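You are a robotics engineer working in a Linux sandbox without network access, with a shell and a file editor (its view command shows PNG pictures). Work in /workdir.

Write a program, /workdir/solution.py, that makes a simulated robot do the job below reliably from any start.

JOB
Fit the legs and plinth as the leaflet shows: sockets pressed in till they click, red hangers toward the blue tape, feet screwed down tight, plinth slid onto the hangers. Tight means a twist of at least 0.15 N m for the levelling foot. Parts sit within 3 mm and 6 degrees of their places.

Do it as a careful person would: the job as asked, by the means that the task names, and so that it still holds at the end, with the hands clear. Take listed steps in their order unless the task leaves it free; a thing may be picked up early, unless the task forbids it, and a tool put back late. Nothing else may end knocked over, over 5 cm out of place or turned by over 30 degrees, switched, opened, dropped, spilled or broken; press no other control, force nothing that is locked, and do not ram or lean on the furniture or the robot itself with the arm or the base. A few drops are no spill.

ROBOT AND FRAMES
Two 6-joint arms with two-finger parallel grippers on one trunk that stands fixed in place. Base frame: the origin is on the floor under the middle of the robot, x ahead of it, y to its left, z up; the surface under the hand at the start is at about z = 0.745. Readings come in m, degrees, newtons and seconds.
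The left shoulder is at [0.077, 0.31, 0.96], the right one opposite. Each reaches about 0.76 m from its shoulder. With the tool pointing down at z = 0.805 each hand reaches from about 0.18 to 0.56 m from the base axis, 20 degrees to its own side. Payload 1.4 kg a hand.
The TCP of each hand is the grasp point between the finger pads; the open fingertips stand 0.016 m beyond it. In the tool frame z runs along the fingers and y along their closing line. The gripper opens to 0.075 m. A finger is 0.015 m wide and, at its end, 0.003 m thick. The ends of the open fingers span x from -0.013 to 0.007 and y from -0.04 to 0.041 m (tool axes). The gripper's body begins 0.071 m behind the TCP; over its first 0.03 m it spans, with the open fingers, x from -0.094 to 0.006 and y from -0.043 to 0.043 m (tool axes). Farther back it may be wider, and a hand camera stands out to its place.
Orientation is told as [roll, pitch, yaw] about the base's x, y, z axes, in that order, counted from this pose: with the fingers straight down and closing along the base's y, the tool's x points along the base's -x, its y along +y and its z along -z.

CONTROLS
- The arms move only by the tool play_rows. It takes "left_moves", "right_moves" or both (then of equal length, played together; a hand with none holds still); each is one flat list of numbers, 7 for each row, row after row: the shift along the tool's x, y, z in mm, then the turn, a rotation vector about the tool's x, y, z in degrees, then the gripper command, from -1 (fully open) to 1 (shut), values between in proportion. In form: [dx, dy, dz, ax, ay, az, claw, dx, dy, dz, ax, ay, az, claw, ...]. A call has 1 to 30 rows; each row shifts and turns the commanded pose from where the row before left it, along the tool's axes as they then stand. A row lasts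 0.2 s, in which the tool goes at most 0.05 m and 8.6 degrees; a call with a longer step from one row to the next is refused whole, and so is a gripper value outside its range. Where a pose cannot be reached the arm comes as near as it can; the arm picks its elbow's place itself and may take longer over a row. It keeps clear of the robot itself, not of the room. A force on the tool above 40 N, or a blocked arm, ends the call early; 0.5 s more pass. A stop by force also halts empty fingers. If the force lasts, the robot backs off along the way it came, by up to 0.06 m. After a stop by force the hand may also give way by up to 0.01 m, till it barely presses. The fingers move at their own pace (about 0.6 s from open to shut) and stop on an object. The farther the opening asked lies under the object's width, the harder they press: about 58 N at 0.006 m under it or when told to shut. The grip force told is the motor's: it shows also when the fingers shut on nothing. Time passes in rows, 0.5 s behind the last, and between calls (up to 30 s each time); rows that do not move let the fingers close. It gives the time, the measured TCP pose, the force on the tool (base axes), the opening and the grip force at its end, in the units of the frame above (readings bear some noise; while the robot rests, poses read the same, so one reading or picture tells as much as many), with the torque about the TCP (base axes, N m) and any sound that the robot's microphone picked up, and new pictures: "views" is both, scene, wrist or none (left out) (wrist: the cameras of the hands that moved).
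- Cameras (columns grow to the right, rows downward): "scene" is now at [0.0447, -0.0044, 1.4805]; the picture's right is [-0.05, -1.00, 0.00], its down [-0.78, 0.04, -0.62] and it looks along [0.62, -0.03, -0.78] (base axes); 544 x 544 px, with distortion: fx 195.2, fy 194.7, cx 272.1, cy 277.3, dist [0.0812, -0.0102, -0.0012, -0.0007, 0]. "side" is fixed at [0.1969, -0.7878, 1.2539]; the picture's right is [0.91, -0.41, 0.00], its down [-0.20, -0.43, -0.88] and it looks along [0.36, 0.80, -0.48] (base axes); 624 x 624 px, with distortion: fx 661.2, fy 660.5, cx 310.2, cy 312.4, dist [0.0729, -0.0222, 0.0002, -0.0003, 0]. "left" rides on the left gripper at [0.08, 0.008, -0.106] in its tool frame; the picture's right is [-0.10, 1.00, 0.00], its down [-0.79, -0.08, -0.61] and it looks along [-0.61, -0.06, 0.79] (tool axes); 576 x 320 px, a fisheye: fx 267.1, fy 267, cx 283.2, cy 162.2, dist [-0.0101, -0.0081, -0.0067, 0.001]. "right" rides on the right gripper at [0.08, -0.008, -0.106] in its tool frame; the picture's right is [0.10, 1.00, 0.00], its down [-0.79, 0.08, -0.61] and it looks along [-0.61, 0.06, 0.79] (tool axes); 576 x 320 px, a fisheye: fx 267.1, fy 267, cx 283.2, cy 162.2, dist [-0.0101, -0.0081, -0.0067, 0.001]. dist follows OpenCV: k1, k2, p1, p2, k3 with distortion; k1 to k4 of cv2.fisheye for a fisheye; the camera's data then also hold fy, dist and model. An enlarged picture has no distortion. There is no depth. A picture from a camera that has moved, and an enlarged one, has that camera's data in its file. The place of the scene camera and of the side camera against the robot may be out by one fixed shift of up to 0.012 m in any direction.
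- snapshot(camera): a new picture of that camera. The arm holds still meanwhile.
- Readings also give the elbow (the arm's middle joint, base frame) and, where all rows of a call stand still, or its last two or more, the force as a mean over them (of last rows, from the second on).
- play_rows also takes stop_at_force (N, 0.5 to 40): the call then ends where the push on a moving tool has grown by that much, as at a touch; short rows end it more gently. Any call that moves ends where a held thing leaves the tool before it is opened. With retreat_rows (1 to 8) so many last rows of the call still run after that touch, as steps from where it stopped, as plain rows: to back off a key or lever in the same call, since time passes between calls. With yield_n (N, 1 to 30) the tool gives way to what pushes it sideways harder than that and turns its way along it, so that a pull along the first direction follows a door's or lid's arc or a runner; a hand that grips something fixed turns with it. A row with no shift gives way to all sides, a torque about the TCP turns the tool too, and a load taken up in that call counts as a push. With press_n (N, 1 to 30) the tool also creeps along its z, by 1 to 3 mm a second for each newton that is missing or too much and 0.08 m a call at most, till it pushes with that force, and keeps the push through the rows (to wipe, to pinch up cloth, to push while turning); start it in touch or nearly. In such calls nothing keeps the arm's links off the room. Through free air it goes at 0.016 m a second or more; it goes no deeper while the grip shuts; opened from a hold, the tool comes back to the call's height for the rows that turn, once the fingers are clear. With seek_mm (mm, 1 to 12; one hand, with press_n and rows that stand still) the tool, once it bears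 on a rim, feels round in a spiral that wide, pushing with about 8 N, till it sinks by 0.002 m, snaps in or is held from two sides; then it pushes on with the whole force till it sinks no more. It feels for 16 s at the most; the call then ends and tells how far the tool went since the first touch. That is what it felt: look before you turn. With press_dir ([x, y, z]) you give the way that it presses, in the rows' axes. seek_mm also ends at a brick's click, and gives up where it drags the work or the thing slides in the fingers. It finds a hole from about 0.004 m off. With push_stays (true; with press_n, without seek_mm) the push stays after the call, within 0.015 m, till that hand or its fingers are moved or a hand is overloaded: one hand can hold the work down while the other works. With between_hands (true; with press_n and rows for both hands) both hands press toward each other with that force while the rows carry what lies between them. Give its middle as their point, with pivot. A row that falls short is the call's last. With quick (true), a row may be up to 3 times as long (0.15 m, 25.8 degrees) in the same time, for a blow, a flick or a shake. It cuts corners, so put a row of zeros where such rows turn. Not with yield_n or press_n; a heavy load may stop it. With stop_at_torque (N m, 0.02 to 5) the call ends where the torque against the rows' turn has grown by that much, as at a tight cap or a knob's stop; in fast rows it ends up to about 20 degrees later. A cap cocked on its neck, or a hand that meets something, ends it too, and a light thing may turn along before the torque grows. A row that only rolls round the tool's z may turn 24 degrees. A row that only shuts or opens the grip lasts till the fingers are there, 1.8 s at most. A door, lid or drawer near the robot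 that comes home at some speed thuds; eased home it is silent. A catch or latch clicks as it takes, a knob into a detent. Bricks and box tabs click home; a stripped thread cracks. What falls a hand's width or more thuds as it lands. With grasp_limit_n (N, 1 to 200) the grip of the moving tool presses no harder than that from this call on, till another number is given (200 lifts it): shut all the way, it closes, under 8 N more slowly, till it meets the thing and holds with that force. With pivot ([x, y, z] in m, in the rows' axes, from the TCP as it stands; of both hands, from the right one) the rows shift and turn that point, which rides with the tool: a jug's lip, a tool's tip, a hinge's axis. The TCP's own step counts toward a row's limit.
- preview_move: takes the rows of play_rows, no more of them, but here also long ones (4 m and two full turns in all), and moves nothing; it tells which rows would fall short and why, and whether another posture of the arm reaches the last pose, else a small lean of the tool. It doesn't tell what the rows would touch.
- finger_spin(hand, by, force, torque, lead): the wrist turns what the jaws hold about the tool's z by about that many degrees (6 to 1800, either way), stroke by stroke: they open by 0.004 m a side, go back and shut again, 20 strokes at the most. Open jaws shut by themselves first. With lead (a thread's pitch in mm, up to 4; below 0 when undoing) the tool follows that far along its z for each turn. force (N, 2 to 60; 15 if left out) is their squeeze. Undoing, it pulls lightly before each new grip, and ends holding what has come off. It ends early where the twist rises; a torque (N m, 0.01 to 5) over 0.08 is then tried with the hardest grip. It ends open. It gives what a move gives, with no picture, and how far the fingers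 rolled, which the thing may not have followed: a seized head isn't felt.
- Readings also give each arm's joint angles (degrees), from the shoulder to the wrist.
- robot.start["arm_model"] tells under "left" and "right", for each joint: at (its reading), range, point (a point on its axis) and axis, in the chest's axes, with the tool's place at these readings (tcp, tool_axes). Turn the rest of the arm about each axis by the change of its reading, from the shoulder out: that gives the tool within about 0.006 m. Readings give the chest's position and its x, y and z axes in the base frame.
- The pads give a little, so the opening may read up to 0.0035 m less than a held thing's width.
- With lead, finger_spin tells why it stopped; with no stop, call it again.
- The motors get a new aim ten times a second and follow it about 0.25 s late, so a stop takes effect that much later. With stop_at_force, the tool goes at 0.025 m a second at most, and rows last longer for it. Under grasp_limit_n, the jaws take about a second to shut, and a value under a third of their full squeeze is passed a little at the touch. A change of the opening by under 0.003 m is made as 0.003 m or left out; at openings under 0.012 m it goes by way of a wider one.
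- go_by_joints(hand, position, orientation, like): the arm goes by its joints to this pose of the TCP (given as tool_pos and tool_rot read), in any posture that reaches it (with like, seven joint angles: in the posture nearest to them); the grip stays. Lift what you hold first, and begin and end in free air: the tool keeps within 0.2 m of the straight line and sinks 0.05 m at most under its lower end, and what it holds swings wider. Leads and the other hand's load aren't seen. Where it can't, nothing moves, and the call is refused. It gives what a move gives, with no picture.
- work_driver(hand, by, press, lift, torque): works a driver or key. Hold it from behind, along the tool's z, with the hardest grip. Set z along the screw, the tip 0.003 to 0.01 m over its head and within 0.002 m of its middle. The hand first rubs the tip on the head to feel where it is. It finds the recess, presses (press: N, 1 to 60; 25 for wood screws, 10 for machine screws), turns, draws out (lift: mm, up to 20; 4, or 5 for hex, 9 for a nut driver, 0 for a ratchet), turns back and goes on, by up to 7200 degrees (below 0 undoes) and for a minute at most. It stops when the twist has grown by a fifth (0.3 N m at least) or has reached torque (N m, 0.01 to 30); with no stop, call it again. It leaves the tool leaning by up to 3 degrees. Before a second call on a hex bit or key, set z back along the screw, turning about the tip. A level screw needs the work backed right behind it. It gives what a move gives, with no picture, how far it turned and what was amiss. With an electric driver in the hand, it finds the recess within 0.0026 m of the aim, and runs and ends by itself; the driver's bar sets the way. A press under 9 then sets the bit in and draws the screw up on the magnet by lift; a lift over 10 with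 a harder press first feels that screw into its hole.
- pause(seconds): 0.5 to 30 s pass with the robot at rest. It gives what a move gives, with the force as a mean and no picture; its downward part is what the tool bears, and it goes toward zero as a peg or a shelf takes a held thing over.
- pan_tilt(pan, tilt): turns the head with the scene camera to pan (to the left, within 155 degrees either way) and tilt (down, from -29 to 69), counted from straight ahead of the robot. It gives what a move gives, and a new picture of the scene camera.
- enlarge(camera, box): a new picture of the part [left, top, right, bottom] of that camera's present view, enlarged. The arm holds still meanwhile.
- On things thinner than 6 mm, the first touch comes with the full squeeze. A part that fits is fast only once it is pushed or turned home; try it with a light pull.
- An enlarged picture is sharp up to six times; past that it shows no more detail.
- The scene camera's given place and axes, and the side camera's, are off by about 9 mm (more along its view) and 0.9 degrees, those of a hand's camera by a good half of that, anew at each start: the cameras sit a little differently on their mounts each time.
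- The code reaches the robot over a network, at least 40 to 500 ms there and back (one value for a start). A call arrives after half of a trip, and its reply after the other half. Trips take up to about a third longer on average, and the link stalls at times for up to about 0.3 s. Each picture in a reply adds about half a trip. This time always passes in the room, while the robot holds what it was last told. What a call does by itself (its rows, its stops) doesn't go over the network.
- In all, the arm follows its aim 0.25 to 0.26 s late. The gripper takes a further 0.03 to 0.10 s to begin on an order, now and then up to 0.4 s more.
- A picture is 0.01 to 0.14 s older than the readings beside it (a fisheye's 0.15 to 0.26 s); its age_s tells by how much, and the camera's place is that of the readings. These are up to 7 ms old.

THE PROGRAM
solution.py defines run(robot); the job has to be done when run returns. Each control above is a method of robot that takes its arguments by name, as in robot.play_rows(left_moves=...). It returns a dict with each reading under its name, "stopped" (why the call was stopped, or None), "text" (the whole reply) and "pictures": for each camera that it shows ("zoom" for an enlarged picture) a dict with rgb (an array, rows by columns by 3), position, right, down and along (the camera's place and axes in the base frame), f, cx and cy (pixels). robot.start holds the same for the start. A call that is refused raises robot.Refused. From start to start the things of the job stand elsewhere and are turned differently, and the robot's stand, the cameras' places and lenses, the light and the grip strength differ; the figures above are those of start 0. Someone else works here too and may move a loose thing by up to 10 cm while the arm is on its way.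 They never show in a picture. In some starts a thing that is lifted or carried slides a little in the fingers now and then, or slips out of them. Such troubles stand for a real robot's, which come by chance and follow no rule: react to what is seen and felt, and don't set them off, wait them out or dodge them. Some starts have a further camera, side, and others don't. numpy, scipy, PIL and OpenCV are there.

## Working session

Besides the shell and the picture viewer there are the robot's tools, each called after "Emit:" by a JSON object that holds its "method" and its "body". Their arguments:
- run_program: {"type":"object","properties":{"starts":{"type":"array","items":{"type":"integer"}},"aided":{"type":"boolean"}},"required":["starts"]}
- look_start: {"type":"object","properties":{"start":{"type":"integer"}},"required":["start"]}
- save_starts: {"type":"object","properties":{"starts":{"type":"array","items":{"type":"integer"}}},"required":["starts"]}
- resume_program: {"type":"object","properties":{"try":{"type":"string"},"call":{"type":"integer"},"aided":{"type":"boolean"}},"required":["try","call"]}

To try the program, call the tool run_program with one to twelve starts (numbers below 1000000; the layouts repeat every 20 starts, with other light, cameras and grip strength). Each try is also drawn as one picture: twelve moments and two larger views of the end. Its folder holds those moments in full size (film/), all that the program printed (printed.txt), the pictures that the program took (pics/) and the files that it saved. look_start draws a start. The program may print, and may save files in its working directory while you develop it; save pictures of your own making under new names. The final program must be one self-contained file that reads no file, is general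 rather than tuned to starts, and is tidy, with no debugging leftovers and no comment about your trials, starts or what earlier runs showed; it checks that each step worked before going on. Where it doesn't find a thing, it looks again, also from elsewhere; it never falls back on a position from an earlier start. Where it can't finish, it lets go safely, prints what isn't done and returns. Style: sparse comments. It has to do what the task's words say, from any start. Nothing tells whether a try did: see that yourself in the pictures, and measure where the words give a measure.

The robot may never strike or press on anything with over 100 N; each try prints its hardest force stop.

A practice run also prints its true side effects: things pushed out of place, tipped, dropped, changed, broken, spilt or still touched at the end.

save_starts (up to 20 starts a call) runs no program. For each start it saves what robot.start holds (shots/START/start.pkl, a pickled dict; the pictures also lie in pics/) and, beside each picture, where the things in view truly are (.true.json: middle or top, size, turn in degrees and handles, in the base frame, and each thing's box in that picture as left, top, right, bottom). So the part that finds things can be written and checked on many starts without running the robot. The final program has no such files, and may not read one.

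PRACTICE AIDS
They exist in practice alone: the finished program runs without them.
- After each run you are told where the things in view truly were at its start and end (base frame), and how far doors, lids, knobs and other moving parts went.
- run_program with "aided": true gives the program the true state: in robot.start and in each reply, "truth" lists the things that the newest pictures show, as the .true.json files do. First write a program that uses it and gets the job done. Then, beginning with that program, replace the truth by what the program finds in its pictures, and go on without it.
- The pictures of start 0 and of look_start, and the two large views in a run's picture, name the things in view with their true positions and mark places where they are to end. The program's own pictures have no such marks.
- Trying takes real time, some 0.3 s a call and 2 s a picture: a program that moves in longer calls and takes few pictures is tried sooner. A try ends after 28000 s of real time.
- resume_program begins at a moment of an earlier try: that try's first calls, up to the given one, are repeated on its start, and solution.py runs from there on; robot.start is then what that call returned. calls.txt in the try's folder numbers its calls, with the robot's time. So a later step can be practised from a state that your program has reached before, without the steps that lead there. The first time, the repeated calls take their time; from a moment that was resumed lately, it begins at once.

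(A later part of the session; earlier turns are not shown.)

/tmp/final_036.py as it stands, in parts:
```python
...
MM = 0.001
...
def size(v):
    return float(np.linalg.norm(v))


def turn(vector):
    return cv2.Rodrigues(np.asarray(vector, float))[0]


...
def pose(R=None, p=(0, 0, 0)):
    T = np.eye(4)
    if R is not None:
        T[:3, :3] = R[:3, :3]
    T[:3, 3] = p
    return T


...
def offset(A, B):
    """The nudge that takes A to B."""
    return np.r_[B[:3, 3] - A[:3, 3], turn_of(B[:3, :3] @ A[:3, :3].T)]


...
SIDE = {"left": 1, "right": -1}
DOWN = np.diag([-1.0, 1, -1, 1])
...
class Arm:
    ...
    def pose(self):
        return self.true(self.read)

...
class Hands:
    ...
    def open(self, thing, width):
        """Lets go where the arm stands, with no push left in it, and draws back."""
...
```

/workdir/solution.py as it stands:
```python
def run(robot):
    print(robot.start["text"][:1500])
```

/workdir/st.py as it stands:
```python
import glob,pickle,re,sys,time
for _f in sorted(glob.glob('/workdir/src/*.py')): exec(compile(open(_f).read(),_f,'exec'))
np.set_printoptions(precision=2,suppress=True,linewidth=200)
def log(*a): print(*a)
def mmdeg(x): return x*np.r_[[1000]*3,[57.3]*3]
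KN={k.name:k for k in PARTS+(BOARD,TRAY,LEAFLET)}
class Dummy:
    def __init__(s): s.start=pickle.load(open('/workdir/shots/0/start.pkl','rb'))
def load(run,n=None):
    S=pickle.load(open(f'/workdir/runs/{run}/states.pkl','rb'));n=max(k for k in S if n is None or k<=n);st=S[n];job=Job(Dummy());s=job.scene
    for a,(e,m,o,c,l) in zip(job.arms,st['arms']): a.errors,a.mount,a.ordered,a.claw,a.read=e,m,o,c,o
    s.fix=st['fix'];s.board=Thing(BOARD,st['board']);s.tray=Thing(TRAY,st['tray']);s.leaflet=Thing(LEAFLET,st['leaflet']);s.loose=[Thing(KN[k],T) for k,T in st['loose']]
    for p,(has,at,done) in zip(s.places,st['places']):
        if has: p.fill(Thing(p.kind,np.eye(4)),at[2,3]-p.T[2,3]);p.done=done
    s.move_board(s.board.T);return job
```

Emit:
{"method": "resume_program", "body": {"try": "runs/036_start583", "call": 532}}

```text
start 583: the program ran to its end; ended at 890 s after 0 calls; force stops 0; side effects: legset clip0 is still touched; picture: runs/041_start583/film.png
truly, at the start (base frame, m): upturned unit floor middle [0.408, 0.012, 0.765], turned -90.0 degrees; square leg post middle [0.45, 0.293, 0.793], turned 175.0 degrees; square leg post middle [0.272, 0.409, 0.793], turned -164.0 degrees; square leg post middle [0.264, 0.225, 0.793], turned -134.0 degrees; square leg post middle [0.243, 0.017, 0.793], turned 135.0 degrees; plinth hanger middle [0.236, -0.301, 0.761], turned -116.0 degrees; plinth hanger middle [0.345, -0.258, 0.762], turned 157.0 degrees; short plinth middle [0.431, -0.337, 0.798], turned 6.0 degrees; knock in leg socket middle [0.552, 0.386, 0.768], turned 136.0 degrees; knock in leg socket middle [0.366, 0.349, 0.772], turned 25.0 degrees; knock in leg socket middle [0.454, 0.392, 0.772], turned -93.0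 degrees; knock in leg socket middle [0.281, 0.333, 0.772], turned 164.0 degrees; levelling foot middle [0.543, -0.162, 0.768], turned -170.0 degrees; levelling foot middle [0.496, -0.267, 0.769], turned -90.0 degrees; levelling foot middle [0.348, -0.168, 0.768], turned 14.0 degrees; levelling foot middle [0.416, -0.268, 0.769], turned -90.0 degrees
truly, at the end (base frame, m): upturned unit floor middle [0.35, -0.024, 0.765], turned -69.0 degrees; square leg post middle [0.369, 0.075, 0.818], turned 20.0 degrees; square leg post middle [0.309, -0.13, 0.818], turned 112.0 degrees; square leg post middle [0.25, 0.03, 0.818], turned 111.0 degrees; square leg post middle [0.429, -0.085, 0.817], turned 20.0 degrees; plinth hanger middle [0.406, 0.042, 0.916], turned -78.0 degrees; plinth hanger middle [0.436, -0.083, 0.808], turned -70.0 degrees; short plinth middle [0.431, -0.337, 0.798], turned 6.0 degrees; knock in leg socket middle [0.429, -0.085, 0.782], turned 21.0 degrees; knock in leg socket middle [0.31, -0.13, 0.783], turned -69.0 degrees; knock in leg socket middle [0.25, 0.03, 0.783], turned -159.0 degrees; knock in leg socket middle [0.369, 0.074, 0.783], turned -159.0 degrees; levelling foot middle [0.543, -0.162, 0.768], turned -170.0 degrees; levelling foot middle [0.496, -0.267, 0.769], turned -90.0 degrees; levelling foot middle [0.484, -0.374, 0.768], turned -89.0 degrees; levelling foot middle [0.416, -0.268, 0.769], turned -90.0 degrees
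clock: 890.3
left_tool_pos: [0.1013, 0.5298, 0.9795]
left_tool_rot: [-0.3, -0.1, 80.0]
left_ft_force: [-0.2, -0.3, -0.2]
left_ft_torque: [0.02, -0.01, 0.03]
left_width: 0.0391
left_grip_force: 0.0
left_joint angles: [-79.9, 1.1, 0.0, 103.6, 75.2, 89.7, 0.0]
left_elbow: [0.0641, 0.3249, 1.2239]
right_tool_pos: [0.3937, 0.0518, 0.9336]
right_tool_rot: [6.0, -17.7, 10.7]
right_ft_force: [-0.2, 0.3, 0.2]
right_ft_torque: [0.01, 0.02, -0.01]
right_width: 0.0342
right_grip_force: 58.0
right_joint angles: [45.4, 41.1, 0.0, 59.0, 61.9, 94.9, 32.9]
right_elbow: [0.1959, -0.162, 1.159]
right joints allow a turn about the tool's z of: [80.0, -150.0]
chest position: [0.0, 0.0002, 0.9599]
chest axes: [[1.0, 0.0, 0.0], [0.0, 1.0, 0.0], [0.0, 0.0, 1.0]]
head pan, tilt: [3.4, 62.9]
```

Emit:
{"method": "resume_program", "body": {"try": "runs/036_start583", "call": 535}}

```text
start 583: the program ran to its end; ended at 894 s after 0 calls; force stops 0; side effects: legset clip0 is still touched; picture: runs/042_start583/film.png
truly, at the start (base frame, m): upturned unit floor middle [0.408, 0.012, 0.765], turned -90.0 degrees; square leg post middle [0.45, 0.293, 0.793], turned 175.0 degrees; square leg post middle [0.272, 0.409, 0.793], turned -164.0 degrees; square leg post middle [0.264, 0.225, 0.793], turned -134.0 degrees; square leg post middle [0.243, 0.017, 0.793], turned 135.0 degrees; plinth hanger middle [0.236, -0.301, 0.761], turned -116.0 degrees; plinth hanger middle [0.345, -0.258, 0.762], turned 157.0 degrees; short plinth middle [0.431, -0.337, 0.798], turned 6.0 degrees; knock in leg socket middle [0.552, 0.386, 0.768], turned 136.0 degrees; knock in leg socket middle [0.366, 0.349, 0.772], turned 25.0 degrees; knock in leg socket middle [0.454,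 0.392, 0.772], turned -93.0 degrees; knock in leg socket middle [0.281, 0.333, 0.772], turned 164.0 degrees; levelling foot middle [0.543, -0.162, 0.768], turned -170.0 degrees; levelling foot middle [0.496, -0.267, 0.769], turned -90.0 degrees; levelling foot middle [0.348, -0.168, 0.768], turned 14.0 degrees; levelling foot middle [0.416, -0.268, 0.769], turned -90.0 degrees
truly, at the end (base frame, m): upturned unit floor middle [0.35, -0.024, 0.765], turned -69.0 degrees; square leg post middle [0.369, 0.075, 0.818], turned 20.0 degrees; square leg post middle [0.309, -0.13, 0.818], turned 112.0 degrees; square leg post middle [0.25, 0.03, 0.818], turned 111.0 degrees; square leg post middle [0.429, -0.085, 0.817], turned 20.0 degrees; plinth hanger middle [0.394, 0.065, 0.908], turned -72.0 degrees; plinth hanger middle [0.436, -0.083, 0.808], turned -70.0 degrees; short plinth middle [0.431, -0.337, 0.798], turned 6.0 degrees; knock in leg socket middle [0.429, -0.085, 0.782], turned 21.0 degrees; knock in leg socket middle [0.31, -0.13, 0.783], turned -69.0 degrees; knock in leg socket middle [0.25, 0.03, 0.783], turned -159.0 degrees; knock in leg socket middle [0.369, 0.074, 0.783], turned -159.0 degrees; levelling foot middle [0.543, -0.162, 0.768], turned -170.0 degrees; levelling foot middle [0.496, -0.267, 0.769], turned -90.0 degrees; levelling foot middle [0.416, -0.268, 0.769], turned -90.0 degrees; leg kit board middle [0.393, 0.012, 0.757], turned -90.0 degrees
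clock: 894.0
left_tool_pos: [0.1013, 0.5298, 0.9795]
left_tool_rot: [-0.3, -0.1, 80.0]
left_ft_force: [-0.3, -0.3, -0.2]
left_ft_torque: [0.02, -0.01, 0.03]
left_width: 0.0391
left_grip_force: 0.0
left_joint angles: [-79.9, 1.1, 0.0, 103.6, 75.2, 89.7, 0.0]
left_elbow: [0.0641, 0.3249, 1.2239]
right_tool_pos: [0.3802, 0.0751, 0.9267]
right_tool_rot: [5.9, -18.5, 16.6]
right_ft_force: [0.3, 0.9, 0.6]
right_ft_torque: [0.01, 0.01, 0.02]
right_width: 0.0342
right_grip_force: 58.0
right_joint angles: [48.5, 42.7, 0.0, 58.0, 60.4, 94.5, 30.1]
right_elbow: [0.1919, -0.151, 1.154]
right joints allow a turn about the tool's z of: [90.0, -150.0]
chest position: [0.0, 0.0002, 0.9599]
chest axes: [[1.0, 0.0, 0.0], [0.0, 1.0, 0.0], [0.0, 0.0, 1.0]]
head pan, tilt: [3.4, 62.9]
```

```bash
cd /workdir; ls runs | tail -3; grep -B6 -A3 "1057\] TROUBLE" runs/027_start301/log.txt | cut -c1-200
```

```text
040_start688
041_start583
042_start583
[535 1031]     #112 locate hanger 0.91/200 [ -7.   12.4  15.6 -26.6 -85.9  20.7]
[535 1031] STEP hanger 8
[535 1031]   board effort 25.86 32.52
[535 1031] MOVE right hanger 23.89 False [ 0.41 -0.49  0.76] [ 0.44 -0.42  0.75] 51.76 37.5
[537 1040]     #113 locate hanger 0.97/243 [ 0.3  2.   0.5 -0.5  0.8  0.2]
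[541 1046]   take [ 0.01 -0.13  0.04  0.04 -0.16  0.11] width 49.5 50.2
[545 1057] TROUBLE the arm cannot get there
[549 1070]     #114 in hand 0.96/205 [-0.3  0.   0.2  0.2  1.1 -0.3]
[552 1075]   put down [-0.42 -0.11 -1.85  0.22  0.15 -0.2 ]
[566 1088]   still hanger 0.83 76
```

```bash
cd /workdir && cp /tmp/final_036.py solution.py && cat > tdrift.py <<'E'
exec(open('st.py').read())
def rd(r,h): return pose(Rotation.from_euler('xyz',r[h+'_tool_rot'],degrees=True).as_matrix(),r[h+'_tool_pos'])@DOWN
def track(d):
    rec=pickle.load(open(d+'/rec.pkl','rb'));O={h:rd(rec[0],h) for h in SIDE};out=[]
    for i,r in enumerate(rec):
        if r['call']=='go_by_joints':
            a=r['args'];O[a['hand']]=pose(Rotation.from_euler('xyz',a['orientation'],degrees=True).as_matrix(),a['position'])@DOWN
        if r['call']=='play_rows':
            k=next(k for k in r['args'] if k.endswith('_moves'));h=k[:-6];rows=np.reshape(r['args'][k],(-1,7))
            for x in rows: O[h]=O[h]@pose(turn(np.radians(x[3:6])),x[:3]*MM)
            out.append((i,h,O[h],rd(r,h),r,len(rows)))
            if r['stopped'] or 'out of reach' in r['text']: O[h]=rd(r,h)
    return rec,out
if __name__=='__main__':
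  for d in sorted(glob.glob('runs/02[3457]_start*')+glob.glob('runs/034_*')):
    try: rec,out=track(d)
    except Exception as e: continue
    s=''
    for h in SIDE:
        P=[(i,mmdeg(offset(O,R))) for i,hh,O,R,r,n in out if hh==h and size(O[:3,3]-[.1,.53*SIDE[h],.98])<.002]
        s+=f" {h[0]}: "+' '.join(f"{size(o[:3]):.0f}/{size(o[3:]):.1f}" for i,o in P if size(o[:3])>4 or size(o[3:])>.9)+f" (n{len(P)})"
    print(d[5:],s)
E
python3 tdrift.py | cut -c1-200
```

```text
023_start127  l:  (n3) r:  (n5)
023_start141  l:  (n8) r: 4/0.5 5/0.5 6/0.5 (n8)
023_start143  l:  (n3) r: 4/0.2 (n12)
023_start144  l:  (n3) r:  (n5)
023_start147  l:  (n6) r:  (n4)
023_start149  l:  (n3) r:  (n19)
023_start152  l: 4/0.3 (n3) r: 5/0.2 (n9)
023_start181  l:  (n8) r:  (n8)
024_start201  l:  (n10) r: 5/0.9 4/0.9 (n10)
024_start202  l: 5/0.4 (n11) r: 4/0.7 5/0.6 (n10)
024_start204  l:  (n9) r:  (n7)
024_start205  l:  (n10) r:  (n8)
024_start207  l:  (n15) r: 2/1.0 1/1.0 2/1.1 (n12)
024_start209  l:  (n9) r:  (n7)
024_start214  l:  (n7) r:  (n7)
024_start215  l:  (n7) r: 4/0.4 6/0.4 6/0.6 6/0.7 (n7)
024_start217  l:  (n6) r:  (n6)
024_start218  l: 5/0.1 (n9) r: 4/0.3 (n9)
025_start203  l:  (n8) r:  (n10)
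025_start208  l: 5/0.5 (n8) r: 5/0.4 (n9)
025_start210  l:  (n9) r:  (n10)
025_start211  l: 6/0.2 (n9) r: 6/0.5 5/0.4 (n9)
025_start212  l:  (n10) r: 3/1.0 (n10)
025_start213  l:  (n9) r: 6/0.4 (n8)
025_start216  l:  (n10) r:  (n7)
025_start219  l:  (n7) r:  (n7)
025_start227  l:  (n8) r: 5/1.0 4/0.6 4/0.9 5/0.8 5/0.6 (n12)
025_start247  l:  (n8) r: 3/0.9 3/0.9 (n13)
027_start300  l:  (n9) r:  (n9)
027_start301  l: 4/0.5 5/0.5 (n23) r:  (n23)
027_start304  l:  (n8) r: 4/0.2 (n8)
027_start305  l: 4/0.7 (n8) r:  (n6)
027_start306  l:  (n10) r: 4/0.7 4/1.0 (n7)
027_start307  l:  (n9) r: 3/1.0 4/1.1 2/1.1 4/0.9 (n11)
027_start309  l:  (n7) r:  (n6)
027_start312  l:  (n9) r:  (n9)
027_start314  l:  (n6) r:  (n8)
027_start315  l:  (n7) r:  (n7)
034_start1006  l:  (n7) r: 5/0.4 (n6)
034_start1020  l:  (n7) r: 5/0.3 6/0.7 7/0.4 (n7)
034_start1063  l:  (n7) r:  (n8)
034_start1068  l:  (n9) r:  (n10)
034_start1071  l:  (n9) r: 4/0.2 5/0.4 5/0.5 (n9)
034_start1079  l:  (n8) r:  (n7)
034_start301  l:  (n18) r:  (n23)
034_start416  l: 5/0.3 (n7) r:  (n7)
034_start417  l: 5/0.4 (n8) r: 5/0.2 5/0.6 6/1.0 (n7)
034_start418  l:  (n8) r: 4/0.3 (n9)
```

```bash
cd /workdir && ls && md5sum solution.py /tmp/final_036.py && wc -l src/*.py
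```

```text
__pycache__
all20.sh
build.sh
dev.py
dv.py
exp
final.sh
inspect0.py
kin0.py
lab
lg.sh
mk.sh
mklab.py
mkmos.py
mock.py
mont.py
mos
mosv.py
path.py
pics
plot.py
replay.py
rr.py
runs
sh.py
shots
solution.py
src
src_v1
st.py
start0
sub.py
survey.py
t1.py
t10.py
t11.py
t12.py
t13.py
t14.py
t15.py
t16.py
t17.py
t18.py
t19.py
t2.py
t20.py
t21.py
t22.py
t23.py
t24.py
t25.py
t26.py
t27.py
t28.py
t29.py
t3.py
t30.py
t4.py
t5.py
t6.py
t7.py
t70.py
t8.py
t9.py
t_a.py
t_b.py
t_c.py
t_d.py
tdrag.py
tdrift.py
tlate.py
tsweep.py
1df24df0aea82cc5f6e7b2047ea5e50c  solution.py
1df24df0aea82cc5f6e7b2047ea5e50c  /tmp/final_036.py
   100 src/a_geom.py
   209 src/b_shapes.py
   243 src/c_vision.py
   175 src/d_arm.py
   104 src/e_kinds.py
   393 src/f_scene.py
   387 src/g_plan.py
   332 src/h_hands.py
   502 src/i_job.py
  2445 total
```

```bash
cd /workdir && cat src/d_arm.py
```

```text
# ---------------------------------------------------------------- the arms

SIDE = {"left": 1, "right": -1}
DOWN = np.diag([-1.0, 1, -1, 1])
UPPER_ARM, FOREARM, WRIST_LINK, WRIST_TO_TCP = 0.264, (0.245, 0.06), 0.074, (0.044, 0, 0.1663)
JOINT_LOW, JOINT_HIGH = np.array([-140, -88, 24, -88, -88, -118]), np.array([140, 118, 170, 88, 88, 118])
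STIFFNESS = np.array([80, 80, 80, 9.5, 9.5, 9.5])
# Joint offsets and sag (degrees), base shift (mm), tool shift (mm) and tool turn (degrees).
ERROR_SPREAD = np.array([2, 0.7, 0.7, 2.5, 2.5, 3] + [0.01, 0.2, 0.3, 0.7, 0.7, 0.7] + [12, 12, 3] + [1] * 3 + [0.4] * 3)


def pointing(p, yaw=0.0, lean=0.0, cant=0.0):
    """A tool pose that points down, leaning its tip forward by `lean` and leftward by `cant`."""
    return pose(rot("z", yaw) @ rot("y", -lean) @ rot("x", cant) @ DOWN, p)


def links(hand, q):
    """The frames of the six joints, and the tool's."""
    steps = (shift(0.06, 0.3 * SIDE[hand], 0.96) @ rot("z", q[0]), shift(0.02) @ rot("y", q[1]),
             shift(z=UPPER_ARM) @ rot("y", q[2] - 90), shift(FOREARM[0], 0, FOREARM[1]) @ rot("y", q[3] - 90),
             shift(z=-WRIST_LINK) @ rot("x", q[4]), DOWN @ rot("z", q[5]), shift(*WRIST_TO_TCP))
    return list(itertools.accumulate(steps, np.matmul))


def joints(hand, T):
    """Joint angles for one tool pose or a stack of them; beyond reach the elbow is straight."""
    x, y, z, p = (T[..., :3, i] for i in range(4))
    w = p - T[..., :3, :3] @ WRIST_TO_TCP - [0.06, 0.3 * SIDE[hand], 0.96]
    azimuth = np.arctan2(w[..., 1], w[..., 0])
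    c, s = np.cos(azimuth), np.sin(azimuth)
    across = [v[..., 1] * c - v[..., 0] * s for v in (x, y, z)]
    lean = np.arctan2(z[..., 0] * c + z[..., 1] * s, -z[..., 2])
    out = np.hypot(w[..., 0], w[..., 1]) - 0.02 - WRIST_LINK * np.sin(lean)
    up = w[..., 2] + WRIST_LINK * np.cos(lean)
    a, b, d = UPPER_ARM, math.hypot(*FOREARM), np.hypot(out, up)
    shoulder = np.arctan2(out, up) - np.arccos(np.clip((a * a + d * d - b * b) / (2 * a * d), -1, 1))
    elbow = math.atan2(FOREARM[1], FOREARM[0]) + np.arccos(np.clip((d * d - a * a - b * b) / (2 * a * b), -1, 1))
    return np.degrees(np.stack([azimuth, shoulder, elbow, math.pi - lean - shoulder - elbow,
                                np.arcsin(np.clip(across[2], -1, 1)), np.arctan2(across[0], across[1])], -1))


def joint_axes(frames):
    return np.array([F[:3, i] for F, i in zip(frames, (2, 1, 1, 1, 0, 2))]), np.array([F[:3, 3] for F in frames[:6]])


def torques(frames, force, at, twist=(0, 0, 0)):
    """What each joint has to give for a force through a point of the tool, and a twist."""
    axes, points = joint_axes(frames)
    return (axes * (np.cross(apply(frames[6], at) - points, force) + twist)).sum(1)


def slack(q):
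    """Degrees to the nearest joint limit."""
    return np.minimum(q - JOINT_LOW, JOINT_HIGH - q).min(-1)


def line(A, B, step=30 * MM, degrees=7):
    x = offset(A, B)
    n = max(1, math.ceil(max(size(x[:3]) / step, math.degrees(size(x[3:])) / degrees)))
    return [nudged(A, x * (i + 1) / n) for i in range(n)]


def swing(hand, A, B, degrees=7.5):
    """Poses that lead from A to B by the joints, so that none is out of reach."""
    a, b = joints(hand, A), joints(hand, B)
    return [links(hand, a + (b - a) * t)[6] for t in np.linspace(0, 1, 2 + int(np.abs(b - a).max() / degrees))[1:-1]] + [B]


def opening(width):
    return float(np.clip(1 - width / 0.0375, -1, 1))


class Arm:
    """One arm. Poses are true ones in the room unless they are called read or ordered."""

    def __init__(self, robot, hand):
        self.robot, self.hand, self.claw = robot, hand, -1.0
        self.heard, self.adrift = "", False
        self.errors, self.sightings = np.zeros(len(ERROR_SPREAD)), []
        self.note(robot.start)
        self.ordered, self.lens = self.read, robot.start["pictures"][hand]
        self.mount = inv(self.read) @ camera_pose(self.lens)

    def note(self, reply):
        R = Rotation.from_euler("xyz", reply[self.hand + "_tool_rot"], degrees=True).as_matrix()
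        self.read = pose(R, reply[self.hand + "_tool_pos"]) @ DOWN
        self.width, self.torque, self.reply = reply[self.hand + "_width"], reply[self.hand + "_ft_torque"][2], reply
        self.heard += reply.get("heard") or ""
        self.force = np.array(reply.get(self.hand + "_mean force", reply[self.hand + "_ft_force"]))  #DBG

    def true(self, read, errors=None):
        e = self.errors if errors is None else errors
        q = joints(self.hand, read)
        frames = links(self.hand, q)
        lever = torques(frames, UP, (-0.04, 0, -0.11))
        bent = links(self.hand, q + e[:6] + e[6:12] * lever * 10)[6]
        return moved(nudged(read, offset(frames[6], bent)), e[12:15] * MM) @ pose(turn(np.radians(e[18:])), e[15:18] * MM)

    def aim(self, T):
        """The reading at which the tool truly is at T."""
        read = T
        for _ in range(3):
            read = nudged(read, offset(self.true(read), T))
        return read

    @property
    def pose(self):
        return self.true(self.read)

    def learn(self, seen, known):
        """Refines the errors from a thing whose pose is known and has just been seen."""
        self.sightings.append((self.read, known @ inv(seen) @ self.pose))
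        scatter = np.r_[[1.2 * MM] * 3, np.radians([0.3] * 3)]

        def misses(x):
            return np.concatenate([x] + [offset(self.true(read, x * ERROR_SPREAD), T) / scatter
                                         for read, T in self.sightings])

        best = least_squares(misses, self.errors / ERROR_SPREAD, loss="soft_l1", f_scale=2, max_nfev=12)
        self.errors = best.x * ERROR_SPREAD

    def look(self, points):
        return enlarged(self.robot, self.hand, self.lens, self.pose @ self.mount, points, 190)

    def blocker(self):
        return hand_solids(self.width), self.pose, 1 * MM

    def play(self, orders, **options):
        """Runs through ordered poses, one a row. Returns why it stopped, if it did."""
        orders, stop = [T for A, B in zip([self.ordered] + orders, orders) for T in line(A, B, 48 * MM, 8.4)], None
        for i in range(0, len(orders), 30):
            rows = []
            for T in orders[i:i + 30]:
                step, self.ordered = inv(self.ordered) @ T, T
                rows += [*step[:3, 3] / MM, *np.degrees(turn_of(step)), self.claw]
            reply = self.robot.play_rows(**{self.hand + "_moves": [float(v) for v in rows]}, **options)
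            self.note(reply)
            stop = reply["stopped"] or ("out of reach" if "out of reach" in reply["text"] else None)
            if stop:
                break
        if stop or self.adrift:
            self.rest()
        return stop

    def rest(self):
        """Orders the pose that is read: after a stop it is not known what the robot holds to."""
        self.ordered = self.read
        euler = Rotation.from_matrix((self.read @ DOWN)[:3, :3]).as_euler("xyz", degrees=True)
        try:
            self.note(self.robot.go_by_joints(hand=self.hand, position=self.read[:3, 3].tolist(), orientation=euler.tolist(),
                                              like=self.reply[self.hand + "_joint angles"]))
            self.adrift = bool(self.reply["stopped"])
        except self.robot.Refused:
            log("      ! rest refused", traceback.format_exc()[-150:])  #DBG
            self.adrift = True

    def pushing(self, order, force, at=(0, 0, 0), twist=(0, 0, 0)):
        """The order under which the soft joints, held at `order`, give just this force and twist."""
        q = joints(self.hand, order)
        return links(self.hand, q + np.degrees(torques(links(self.hand, q), force, at, twist) / STIFFNESS))[6]

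    def settle(self, T, tolerance=1.0 * MM, tries=3):
        """Works off what the soft joints leave between the reading and T."""
        goal = self.aim(T)
        for _ in range(tries):
            miss = offset(self.read, goal)
            if size(miss[:3]) < tolerance and size(miss[3:]) < 12 * tolerance:
                break
            self.play(line(self.ordered, nudged(self.ordered, miss)))

    def grip(self, width, **options):
        self.claw = opening(width)
        self.play([self.ordered] * 3, **options)
```

```bash
cd /workdir && cat src/h_hands.py
```

```text
# ---------------------------------------------------------------- looking, taking and putting down

# The height at which the hand passes over any loose part, seen or not.
OVER_ALL = 0.875


def viewpoint(target, distance, yaw, lean, cant):
    """The tool pose at which the hand's camera has the target just beside the fingers."""
    T = pointing((0, 0, 0), yaw, lean, cant)
    return moved(T, target - apply(T, np.array([0.08, 0, -0.106]) + distance * np.array([-0.37, 0, 0.93])))


def ready(arm):
    return pointing((0.27, 0.33 * SIDE[arm.hand], 0.98), 10 * SIDE[arm.hand], 8)


def backed(tool, distance):
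    """The tool drawn up from a part, with no shift along the fingers' closing line."""
    return moved(tool, unit(UP - tool[:3, 1] * tool[2, 1]) * distance)


def standoff(thing, tool):
    """How far the tool has to rise for its fingertips to be clear of the thing."""
    tips = apply(tool, [[7 * MM, 0, 16 * MM], [-4 * MM, 0, 16 * MM]])[:, 2].min()
    return max(35 * MM, apply(thing.T, thing.kind.shape.corners)[:, 2].max() - tips + 14 * MM)


class Hands:
    """One arm works at a time, while the other waits beside the robot."""

    def __init__(self, robot):
        self.robot, self.scene = robot, Scene(robot)
        self.arms = [Arm(robot, hand) for hand in SIDE]
        self.plan = Planner(self.scene, self.arms)
        self.arm = self.held = self.H = self.H_taken = self.held_width = None

    def go(self, orders, **options):
        stop = self.arm.play(orders, **options)
        if self.held and self.arm.width < self.held_width - 6 * MM:
            self.held.T, self.held = self.arm.pose @ self.H, None
            raise Trouble("the part has slipped out")
        if stop and stop != "out of reach":
            raise Trouble(stop)

    def glide(self, T, step=15 * MM):
        self.go(line(self.arm.ordered, self.arm.aim(T), step, 6))

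    def outline(self):
        """Balls round the hand and what it holds."""
        balls = hand_balls(self.arm.hand, self.arm.width, max(self.arm.width, 0.0375 * (1 - self.arm.claw)))
        if self.held:
            P = apply(self.H, self.held.kind.shape.points[::5])
            balls = np.r_[balls, np.c_[P, np.zeros(len(P))]]
        return balls

    def travel(self, goal):
        arm = self.arm
        for _ in range(3):
            self.go([arm.aim(T) for T in self.plan.way(arm, arm.pose, goal, self.outline(), self.plan.bulk(self.held))])
            miss = offset(arm.pose, goal)
            if size(miss[:3]) < 20 * MM and size(miss[3:]) < 0.15:
                return
        raise Trouble("the arm cannot get there")

    def park(self, arm):
        side = SIDE[arm.hand]
        if arm is self.arm:
            self.travel(ready(arm))
        arm.play(swing(arm.hand, arm.ordered, pointing((0.1, 0.53 * side, 0.98), 80 * side)))
        self.arm = None

    def use(self, arm):
        if arm is not self.arm:
            if self.arm:
                self.park(self.arm)
            arm.play(swing(arm.hand, arm.ordered, ready(arm)))
            self.arm = arm

    def survey(self):
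        """Looks over the bench from the head. If that loses the plinth, a hand looks where it was."""
        if self.arm:
            self.park(self.arm)
        scene, plinths = self.scene, [thing for thing in self.scene.loose if thing.kind is PLINTH]
        scene.survey()
        dbg_scene(self.scene)  #DBG
        for plinth in plinths:
            if scene.missing(PLINTH) and self.look_out(plinth, self.arms) and self.locate(plinth):
                scene.loose.append(plinth)

    def calibrate(self, arm):
        """Finds how the hand's camera sits, from the fingers, and how the arm is bent, from views of the floor."""
        self.use(arm)
        side, board, bulk = SIDE[arm.hand], self.scene.board.T, self.plan.bulk()
        arm.errors, arm.sightings = np.zeros(len(ERROR_SPREAD)), []
        sights = ((35, 20, -0.05, 0.06), (-85, 15, -0.05, 0), (-25, 38, 0.03, -0.03), (-30, 5, -0.08, 0.05))
        changes = np.array(list(itertools.product((0, 0.04, 0.08), (0, -15, 15, 30), (0, -10, 10, 20), (0, -15, 15, -30, 30))))
        for i, (yaw, lean, dx, dy) in enumerate(sights):
            tools = np.array([viewpoint(board[:3, 3] + [dx, dy * side, 0], 0.25 + d, (yaw + y) * side, lean + a, c)
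                              for d, y, a, c in changes])
            cost = np.abs(changes) @ [30, 0.05, 0.1, 0.05] + np.maximum(0, 12 - freedom(arm, tools))
            cost[bulk.room(tools, self.outline(), 0.03) < 0.028] += 50
            self.travel(tools[cost.argmin()])
            if i == 0:
                view = arm.look(around(apply(arm.pose, list(itertools.product([0], (-0.042, 0.042), (0.016, -0.02)))), 0.012))
                view.T = arm.mount
                guesses = deeper([np.eye(4)], view, 3 * MM, range(-9, 10))
                found = search(finger_shape(arm.width), guesses, [view], spread(10, 0.3), (), 16 * MM, 5)
                dbg("fingers", view, finger_shape(arm.width), np.eye(4), found)  #DBG
                arm.mount = inv(found.T) @ arm.mount
            view = arm.look(around(apply(board, BOARD.shape.corners), 0.03))
            shape, blockers = self.scene.assembly(), self.blockers(self.scene.loose)
            found = hunt(shape, board, view, spread(10, 3.5, arm.pose, board), blockers)
            if not found.good(0.8):
                found = max(found, hunt(shape, board, view, spread(20, 6, arm.pose, board), blockers, 10), key=lambda f: f.merit)
            dbg("calibrate", view, shape, board, found)  #DBG
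            if found.good(0.75):
                arm.learn(found.T, board)
        log("errors", arm.errors)  #DBG
        self.park(arm)
        return len(arm.sightings) >= 3

    def blockers(self, things):
        near = [thing.blocker() for thing in things if thing is not self.held and size(thing.middle - self.arm.pose[:3, 3]) < 0.3]
        held = [(self.held.kind.shape.solids, self.arm.pose @ self.H, 1.5 * MM)] if self.held else []
        return [self.arm.blocker()] + held + near

    def locate(self, thing):
        """Finds a loose part from the hand, and its neighbours with it. Returns whether it is there."""
        scene, kind, T = self.scene, thing.kind, thing.T
        view = self.arm.look(around(apply(T, kind.shape.corners), 0.045))
        blockers = self.blockers([other for other in scene.loose + scene.fitted if other is not thing]) + [scene.leaflet.blocker()]
        prior = spread(6, 5)
        found, centre, yaw = Fit(T), pose(None, thing.middle), 3 if kind is PLINTH else 7
        for guess, tilt in ((scene.settled(kind, T), 1), (T, 6)):
            if not found.good(0.87):
                seen = hunt(kind.shape, guess, view, spread([6, 6, 2.5], [tilt, tilt, yaw], centre, guess), blockers)
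                found = max(found, seen, key=lambda f: f.merit)
        if not found.good(0.82) and kind is not PLINTH:
            turns = [R for rest in kind.rests + LEANING[kind] for R in kind.lying(rest, 15)]
            guesses = [scene.grounded(kind.shape, moved(R, thing.middle - apply(R, kind.shape.middle))) for R in turns]
            seen = search(kind.shape, guesses, [view], prior, blockers, 22 * MM, 12)
            found = max(found, seen, key=lambda f: f.support * f.good())
        dbg("locate " + kind.name, view, kind.shape, T, found, blockers)  #DBG
        if not found.good(0.7, 40):
            return False
        flat = kind is PLINTH and abs(T[2, 1]) > 0.5
        thing.T = found.T if flat else nearest_alike(kind, right_way_round(kind, found.T, view, blockers), T)
        for other in scene.loose:
            if other is not thing and view.inside(view.project(other.middle)):
                blockers = self.blockers([t for t in scene.loose + scene.fitted if t is not other])
                seen = search(other.kind.shape, [other.T] + tilts(other.kind, other.T, 9), [view], prior, blockers, 8 * MM)
                if seen.good(0.85, 60):
                    other.T = seen.T
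        return True

    def take(self, move, force=200):
        """Lowers the open hand round a part that it has just seen, and grips."""
        arm, thing = self.arm, move.thing
        tool = thing.T @ move.G
        self.glide(backed(tool, standoff(thing, tool) - 10 * MM))
        arm.settle(backed(tool, standoff(thing, tool) - 10 * MM), 2 * MM, 1)
        self.go(line(arm.ordered, nudged(arm.ordered, offset(arm.pose, tool)), 10 * MM))
        arm.settle(tool, 1.2 * MM, 2)
        miss = inv(arm.pose) @ tool
        arm.grip(0, grasp_limit_n=force)
        log("  take", mmdeg(offset(np.eye(4), miss)), "width", arm.width / MM, move.width / MM)  #DBG
        if not -5 * MM < arm.width - move.width < 3 * MM or size(miss[:3, 3]) > 8 * MM:
            self.open(thing, move.width)
            raise Trouble(f"the {thing.kind.name} is not in the fingers")
        self.held, self.held_width = thing, arm.width
        self.H = self.H_taken = moved(inv(move.G), miss[:3, 3] * [1, 0, 1])

    def over(self, move):
        tool = move.thing.T @ move.G
        return lifted(move.arm, backed(tool, standoff(move.thing, tool)))

    def hover(self, move):
        self.use(move.arm)
        self.arm.claw = opening(move.width + PLAY)
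        self.travel(self.over(move))

    def hidden_share(self, thing, arm, tool):
        others = [other.blocker() for other in self.scene.loose + self.scene.fitted + [self.scene.leaflet] if other is not thing]
        return covered(apply(thing.T, thing.kind.shape.points[::8]), tool @ arm.mount, others).mean()

    def look_out(self, thing, arms, farther=0):
        """Takes a hand to where its camera has a clear view of the thing. Returns whether one can get there."""
        tools = np.array([viewpoint(thing.middle, distance + farther, yaw, lean, 0)
                          for distance in (0.2, 0.25) for yaw in range(-180, 180, 20) for lean in (-15, 0, 15, 30, 45)])
        if any(map(self.scene.missing, PARTS)):
            tools[:, 2, 3] = np.maximum(tools[:, 2, 3], OVER_ALL)
        options = []
        for arm in arms:
            cost = strain(arm, tools) + crowding(self.plan.bulk().room(tools, hand_balls(arm.hand, 0.03, 0.075), 0.03) - 12 * MM)
            options += [(cost[i] + 30 * self.hidden_share(thing, arm, tools[i]), arm, tools[i]) for i in np.argsort(cost)[:25]]
        cost, arm, tool = min(options, key=lambda o: o[0])
        if cost < np.inf:
            self.use(arm)
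            self.travel(tool)
        return cost < np.inf

    def look_again(self, kind):
        """Checks the loose parts of a kind from close by, and looks for the rest of them."""
        for thing in [thing for thing in self.scene.loose if thing.kind is kind]:
            if self.look_out(thing, self.arms) and not self.locate(thing):
                self.scene.loose.remove(thing)
        self.look_for(kind)

    def look_for(self, *kinds):
        """Looks over the bench from the hands till no part of these kinds is missing."""
        scene = self.scene
        for y, x in itertools.product(np.linspace(0.45, -0.45, 6), (-0.08, 0.12)):
            spot, wider = Thing(SOCKET, scene.tray.T @ shift(x, y)), 0.12 * scene.missing(PLINTH)
            if any(map(scene.missing, kinds)) and self.look_out(spot, self.arms, wider):
                scene.find_more(self.arm.look(around(spot.middle, 0.15 + wider)), self.arm.blocker(), 0.36 + wider)
                dbg_more(scene)  #DBG

    def fetch(self, move):
        """Picks up the part. Returns False if it lies so differently that the move has to be planned anew."""
        thing = move.thing
        thing.T = move.start
        hidden = self.hidden_share(thing, move.arm, self.over(move)) > 0.4 and self.look_out(thing, [move.arm])
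        if not hidden:
            self.hover(move)
        if not self.locate(thing):
            raise Trouble(f"the {thing.kind.name} is not where it was")
        change = offset(move.start @ move.G, thing.T @ move.G)
        balls, bulk = hand_balls(move.arm.hand, move.width, move.width + PLAY), self.plan.bulk(thing)
        if size(change[:3]) > 12 * MM or size(change[3:]) > 0.2 or freedom(self.arm, thing.T @ move.G) < 0:
            return False
        if bulk.room(thing.T @ move.G, balls) < min(0, bulk.room(move.start @ move.G, balls)) - 2 * MM:
            return False
        if hidden:
            self.hover(move)
        self.take(move)
        tool = self.arm.pose
        self.glide(lifted(self.arm, backed(tool, 0.03)), 10 * MM)
        return True

    def in_hand(self, view):
        """Measures how the held part lies between the pads."""
        arm, shape = self.arm, self.held.kind.shape
        T, pad, blockers = arm.pose @ self.H, arm.pose @ PAD, [arm.blocker()]
        scatters = [([3.5, 1.2, 3.5], [1.2, 5, 1.2]), ([7, 1.5, 8], [3, 18, 2])]
        if self.held.kind is PLINTH and self.held_width < 25 * MM:
            # The camera sees it edge on, so it is only allowed what the pads allow: to sink and to swivel.
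            T = arm.pose @ self.H_taken
            pad, scatters = pose(T, pad[:3, 3]), [([0.3, 0.4, 2], [0.1, 2, 0.25]), ([0.5, 0.4, 7], [0.1, 9, 0.25])]
        found = Fit(T)
        for (mm, degrees), keep in zip(scatters, (5, 10)):
            if not found.good(0.78):
                found = max(found, hunt(shape, T, view, spread(mm, degrees, pad, T), blockers, keep), key=lambda f: f.merit)
        dbg("in hand", view, shape, T, found, blockers)  #DBG
        if found.good(0.6):
            self.H = inv(arm.pose) @ found.T

    def held_corners(self):
        return around(apply(self.arm.pose @ self.H, self.held.kind.shape.corners), 0.012)

    def open(self, thing, width):
        """Lets go where the arm stands, with no push left in it, and draws back."""
        arm = self.arm
        arm.play(line(arm.ordered, arm.read, 10 * MM))
        self.held = None
        arm.grip(width + PLAY)
        tool = arm.pose
        off, clear = arm.aim(backed(tool, 0.02)), arm.aim(lifted(arm, backed(tool, standoff(thing, tool))))
        self.go(line(arm.ordered, off, 8 * MM) + line(off, clear))

    def put_down(self, T):
        arm, thing = self.arm, self.held
        above = raised(T, 0.03) @ inv(self.H)
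        self.travel(lifted(arm, above))
        self.in_hand(arm.look(self.held_corners()))
        tool = T @ inv(self.H)
        if freedom(arm, tool) < 0 or self.plan.bulk(thing).room(tool, hand_balls(arm.hand, arm.width, arm.width)) < -4 * MM:
            tool = arm.pose
            T = self.scene.grounded(thing.kind.shape, tool @ self.H)
            tool = T @ inv(self.H)
        self.glide(raised(tool, 7 * MM), 10 * MM)
        arm.settle(raised(tool, 7 * MM), 1.5 * MM, 2)
        down = raised(arm.ordered, -10 * MM)
        self.go(line(arm.ordered, down, 2.5 * MM) + [arm.pushing(down, -UP * force, self.H[:3, 3]) for force in (1, 2, 3, 3)])
        log("  put down", mmdeg(offset(T, arm.pose @ self.H)))  #DBG
        thing.T = raised(arm.pose @ self.H, T[2, 3] - (arm.pose @ self.H)[2, 3])
        widths = self.held_width + np.array([1, 10, 20]) * MM
        room = [self.plan.bulk(thing).room(raised(arm.pose, 5 * MM), hand_balls(arm.hand, w, w + PLAY)) for w in widths[1:]]
        self.open(thing, widths[np.cumprod(np.greater(room, 4 * MM)).sum()])
        thing.T = self.scene.settled(thing.kind, thing.T, 25)

    def stand_up(self, plinth):
        """Raises the plinth that has fallen on its clips, in which state it is too wide for the fingers."""
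        move = self.plan.scoop(plinth)
        if move.cost >= GRAZING:
            raise Trouble("the fallen plinth cannot be reached")
        arm = move.arm
        log("SCOOP", arm.hand, move.cost, move.G[:3, 3], plinth.middle, plinth.T[:3, 2])  #DBG
        self.hover(Move(0, arm, plinth, G=inv(plinth.T) @ scooping(plinth.T, move.G)[0][0], width=SCOOP_WIDTH - PLAY))
        if not self.locate(plinth):
            raise Trouble("the plinth is not where it was")
        if size(offset(move.start @ move.G, plinth.T @ move.G)[:3]) > 12 * MM or not on_clips(plinth):
            return
        (lifting, raising), inward = scooping(plinth.T, move.G), -unit(plinth.T[:3, 2] * [1, 1, 0])
        self.glide(raised(lifting[0], 6 * MM), 8 * MM)
        arm.settle(raised(lifting[0], 6 * MM), 1.5 * MM, 2)
        low = raised(arm.ordered, -12 * MM)
        self.go(line(arm.ordered, low, 2 * MM) + line(low, moved(low, inward * 21 * MM), 2 * MM))
        log("  under", mmdeg(offset(lifting[1], arm.pose)))  #DBG
        self.go([arm.aim(moved(tool, inward * 3 * MM)) for tool in lifting[1:] for _ in range(2)])
        arm.grip(0, grasp_limit_n=200)
        log("  scooped", mmdeg(offset(lifting[-1], arm.pose)), arm.width / MM)  #DBG
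        if not -5 * MM < arm.width - move.width < 4 * MM:
            raise Trouble("the plinth is not in the fingers")
        self.held, self.held_width = plinth, arm.width
        self.H = self.H_taken = inv(move.G)
        self.go([arm.aim(tool) for tool in raising])
        self.set_aside()

    def set_aside(self):
        """Puts the held part down on a free spot, the right way up if that can be done."""
        thing, arm, bulk = self.held, self.arm, self.plan.bulk(self.held)
        kind, best = thing.kind, (np.inf, None)
        grips = Grips(kind, [arm], [(inv(self.H), arm.width, 0)])
        for rests in (kind.rests[:1], kind.steady):
            for T, cost in self.plan.spots(kind, [R for rest in rests for R in kind.lying(rest, 30)], bulk):
                rate = grips.rate(T, bulk).ravel()
                best = min(best, (rate.min() + cost, T @ kind.same[rate.argmin()]), key=lambda b: b[0])
            if best[0] < GRAZING:
                break
        self.put_down(best[1] if best[0] < np.inf else self.scene.grounded(kind.shape, arm.pose @ self.H))
```

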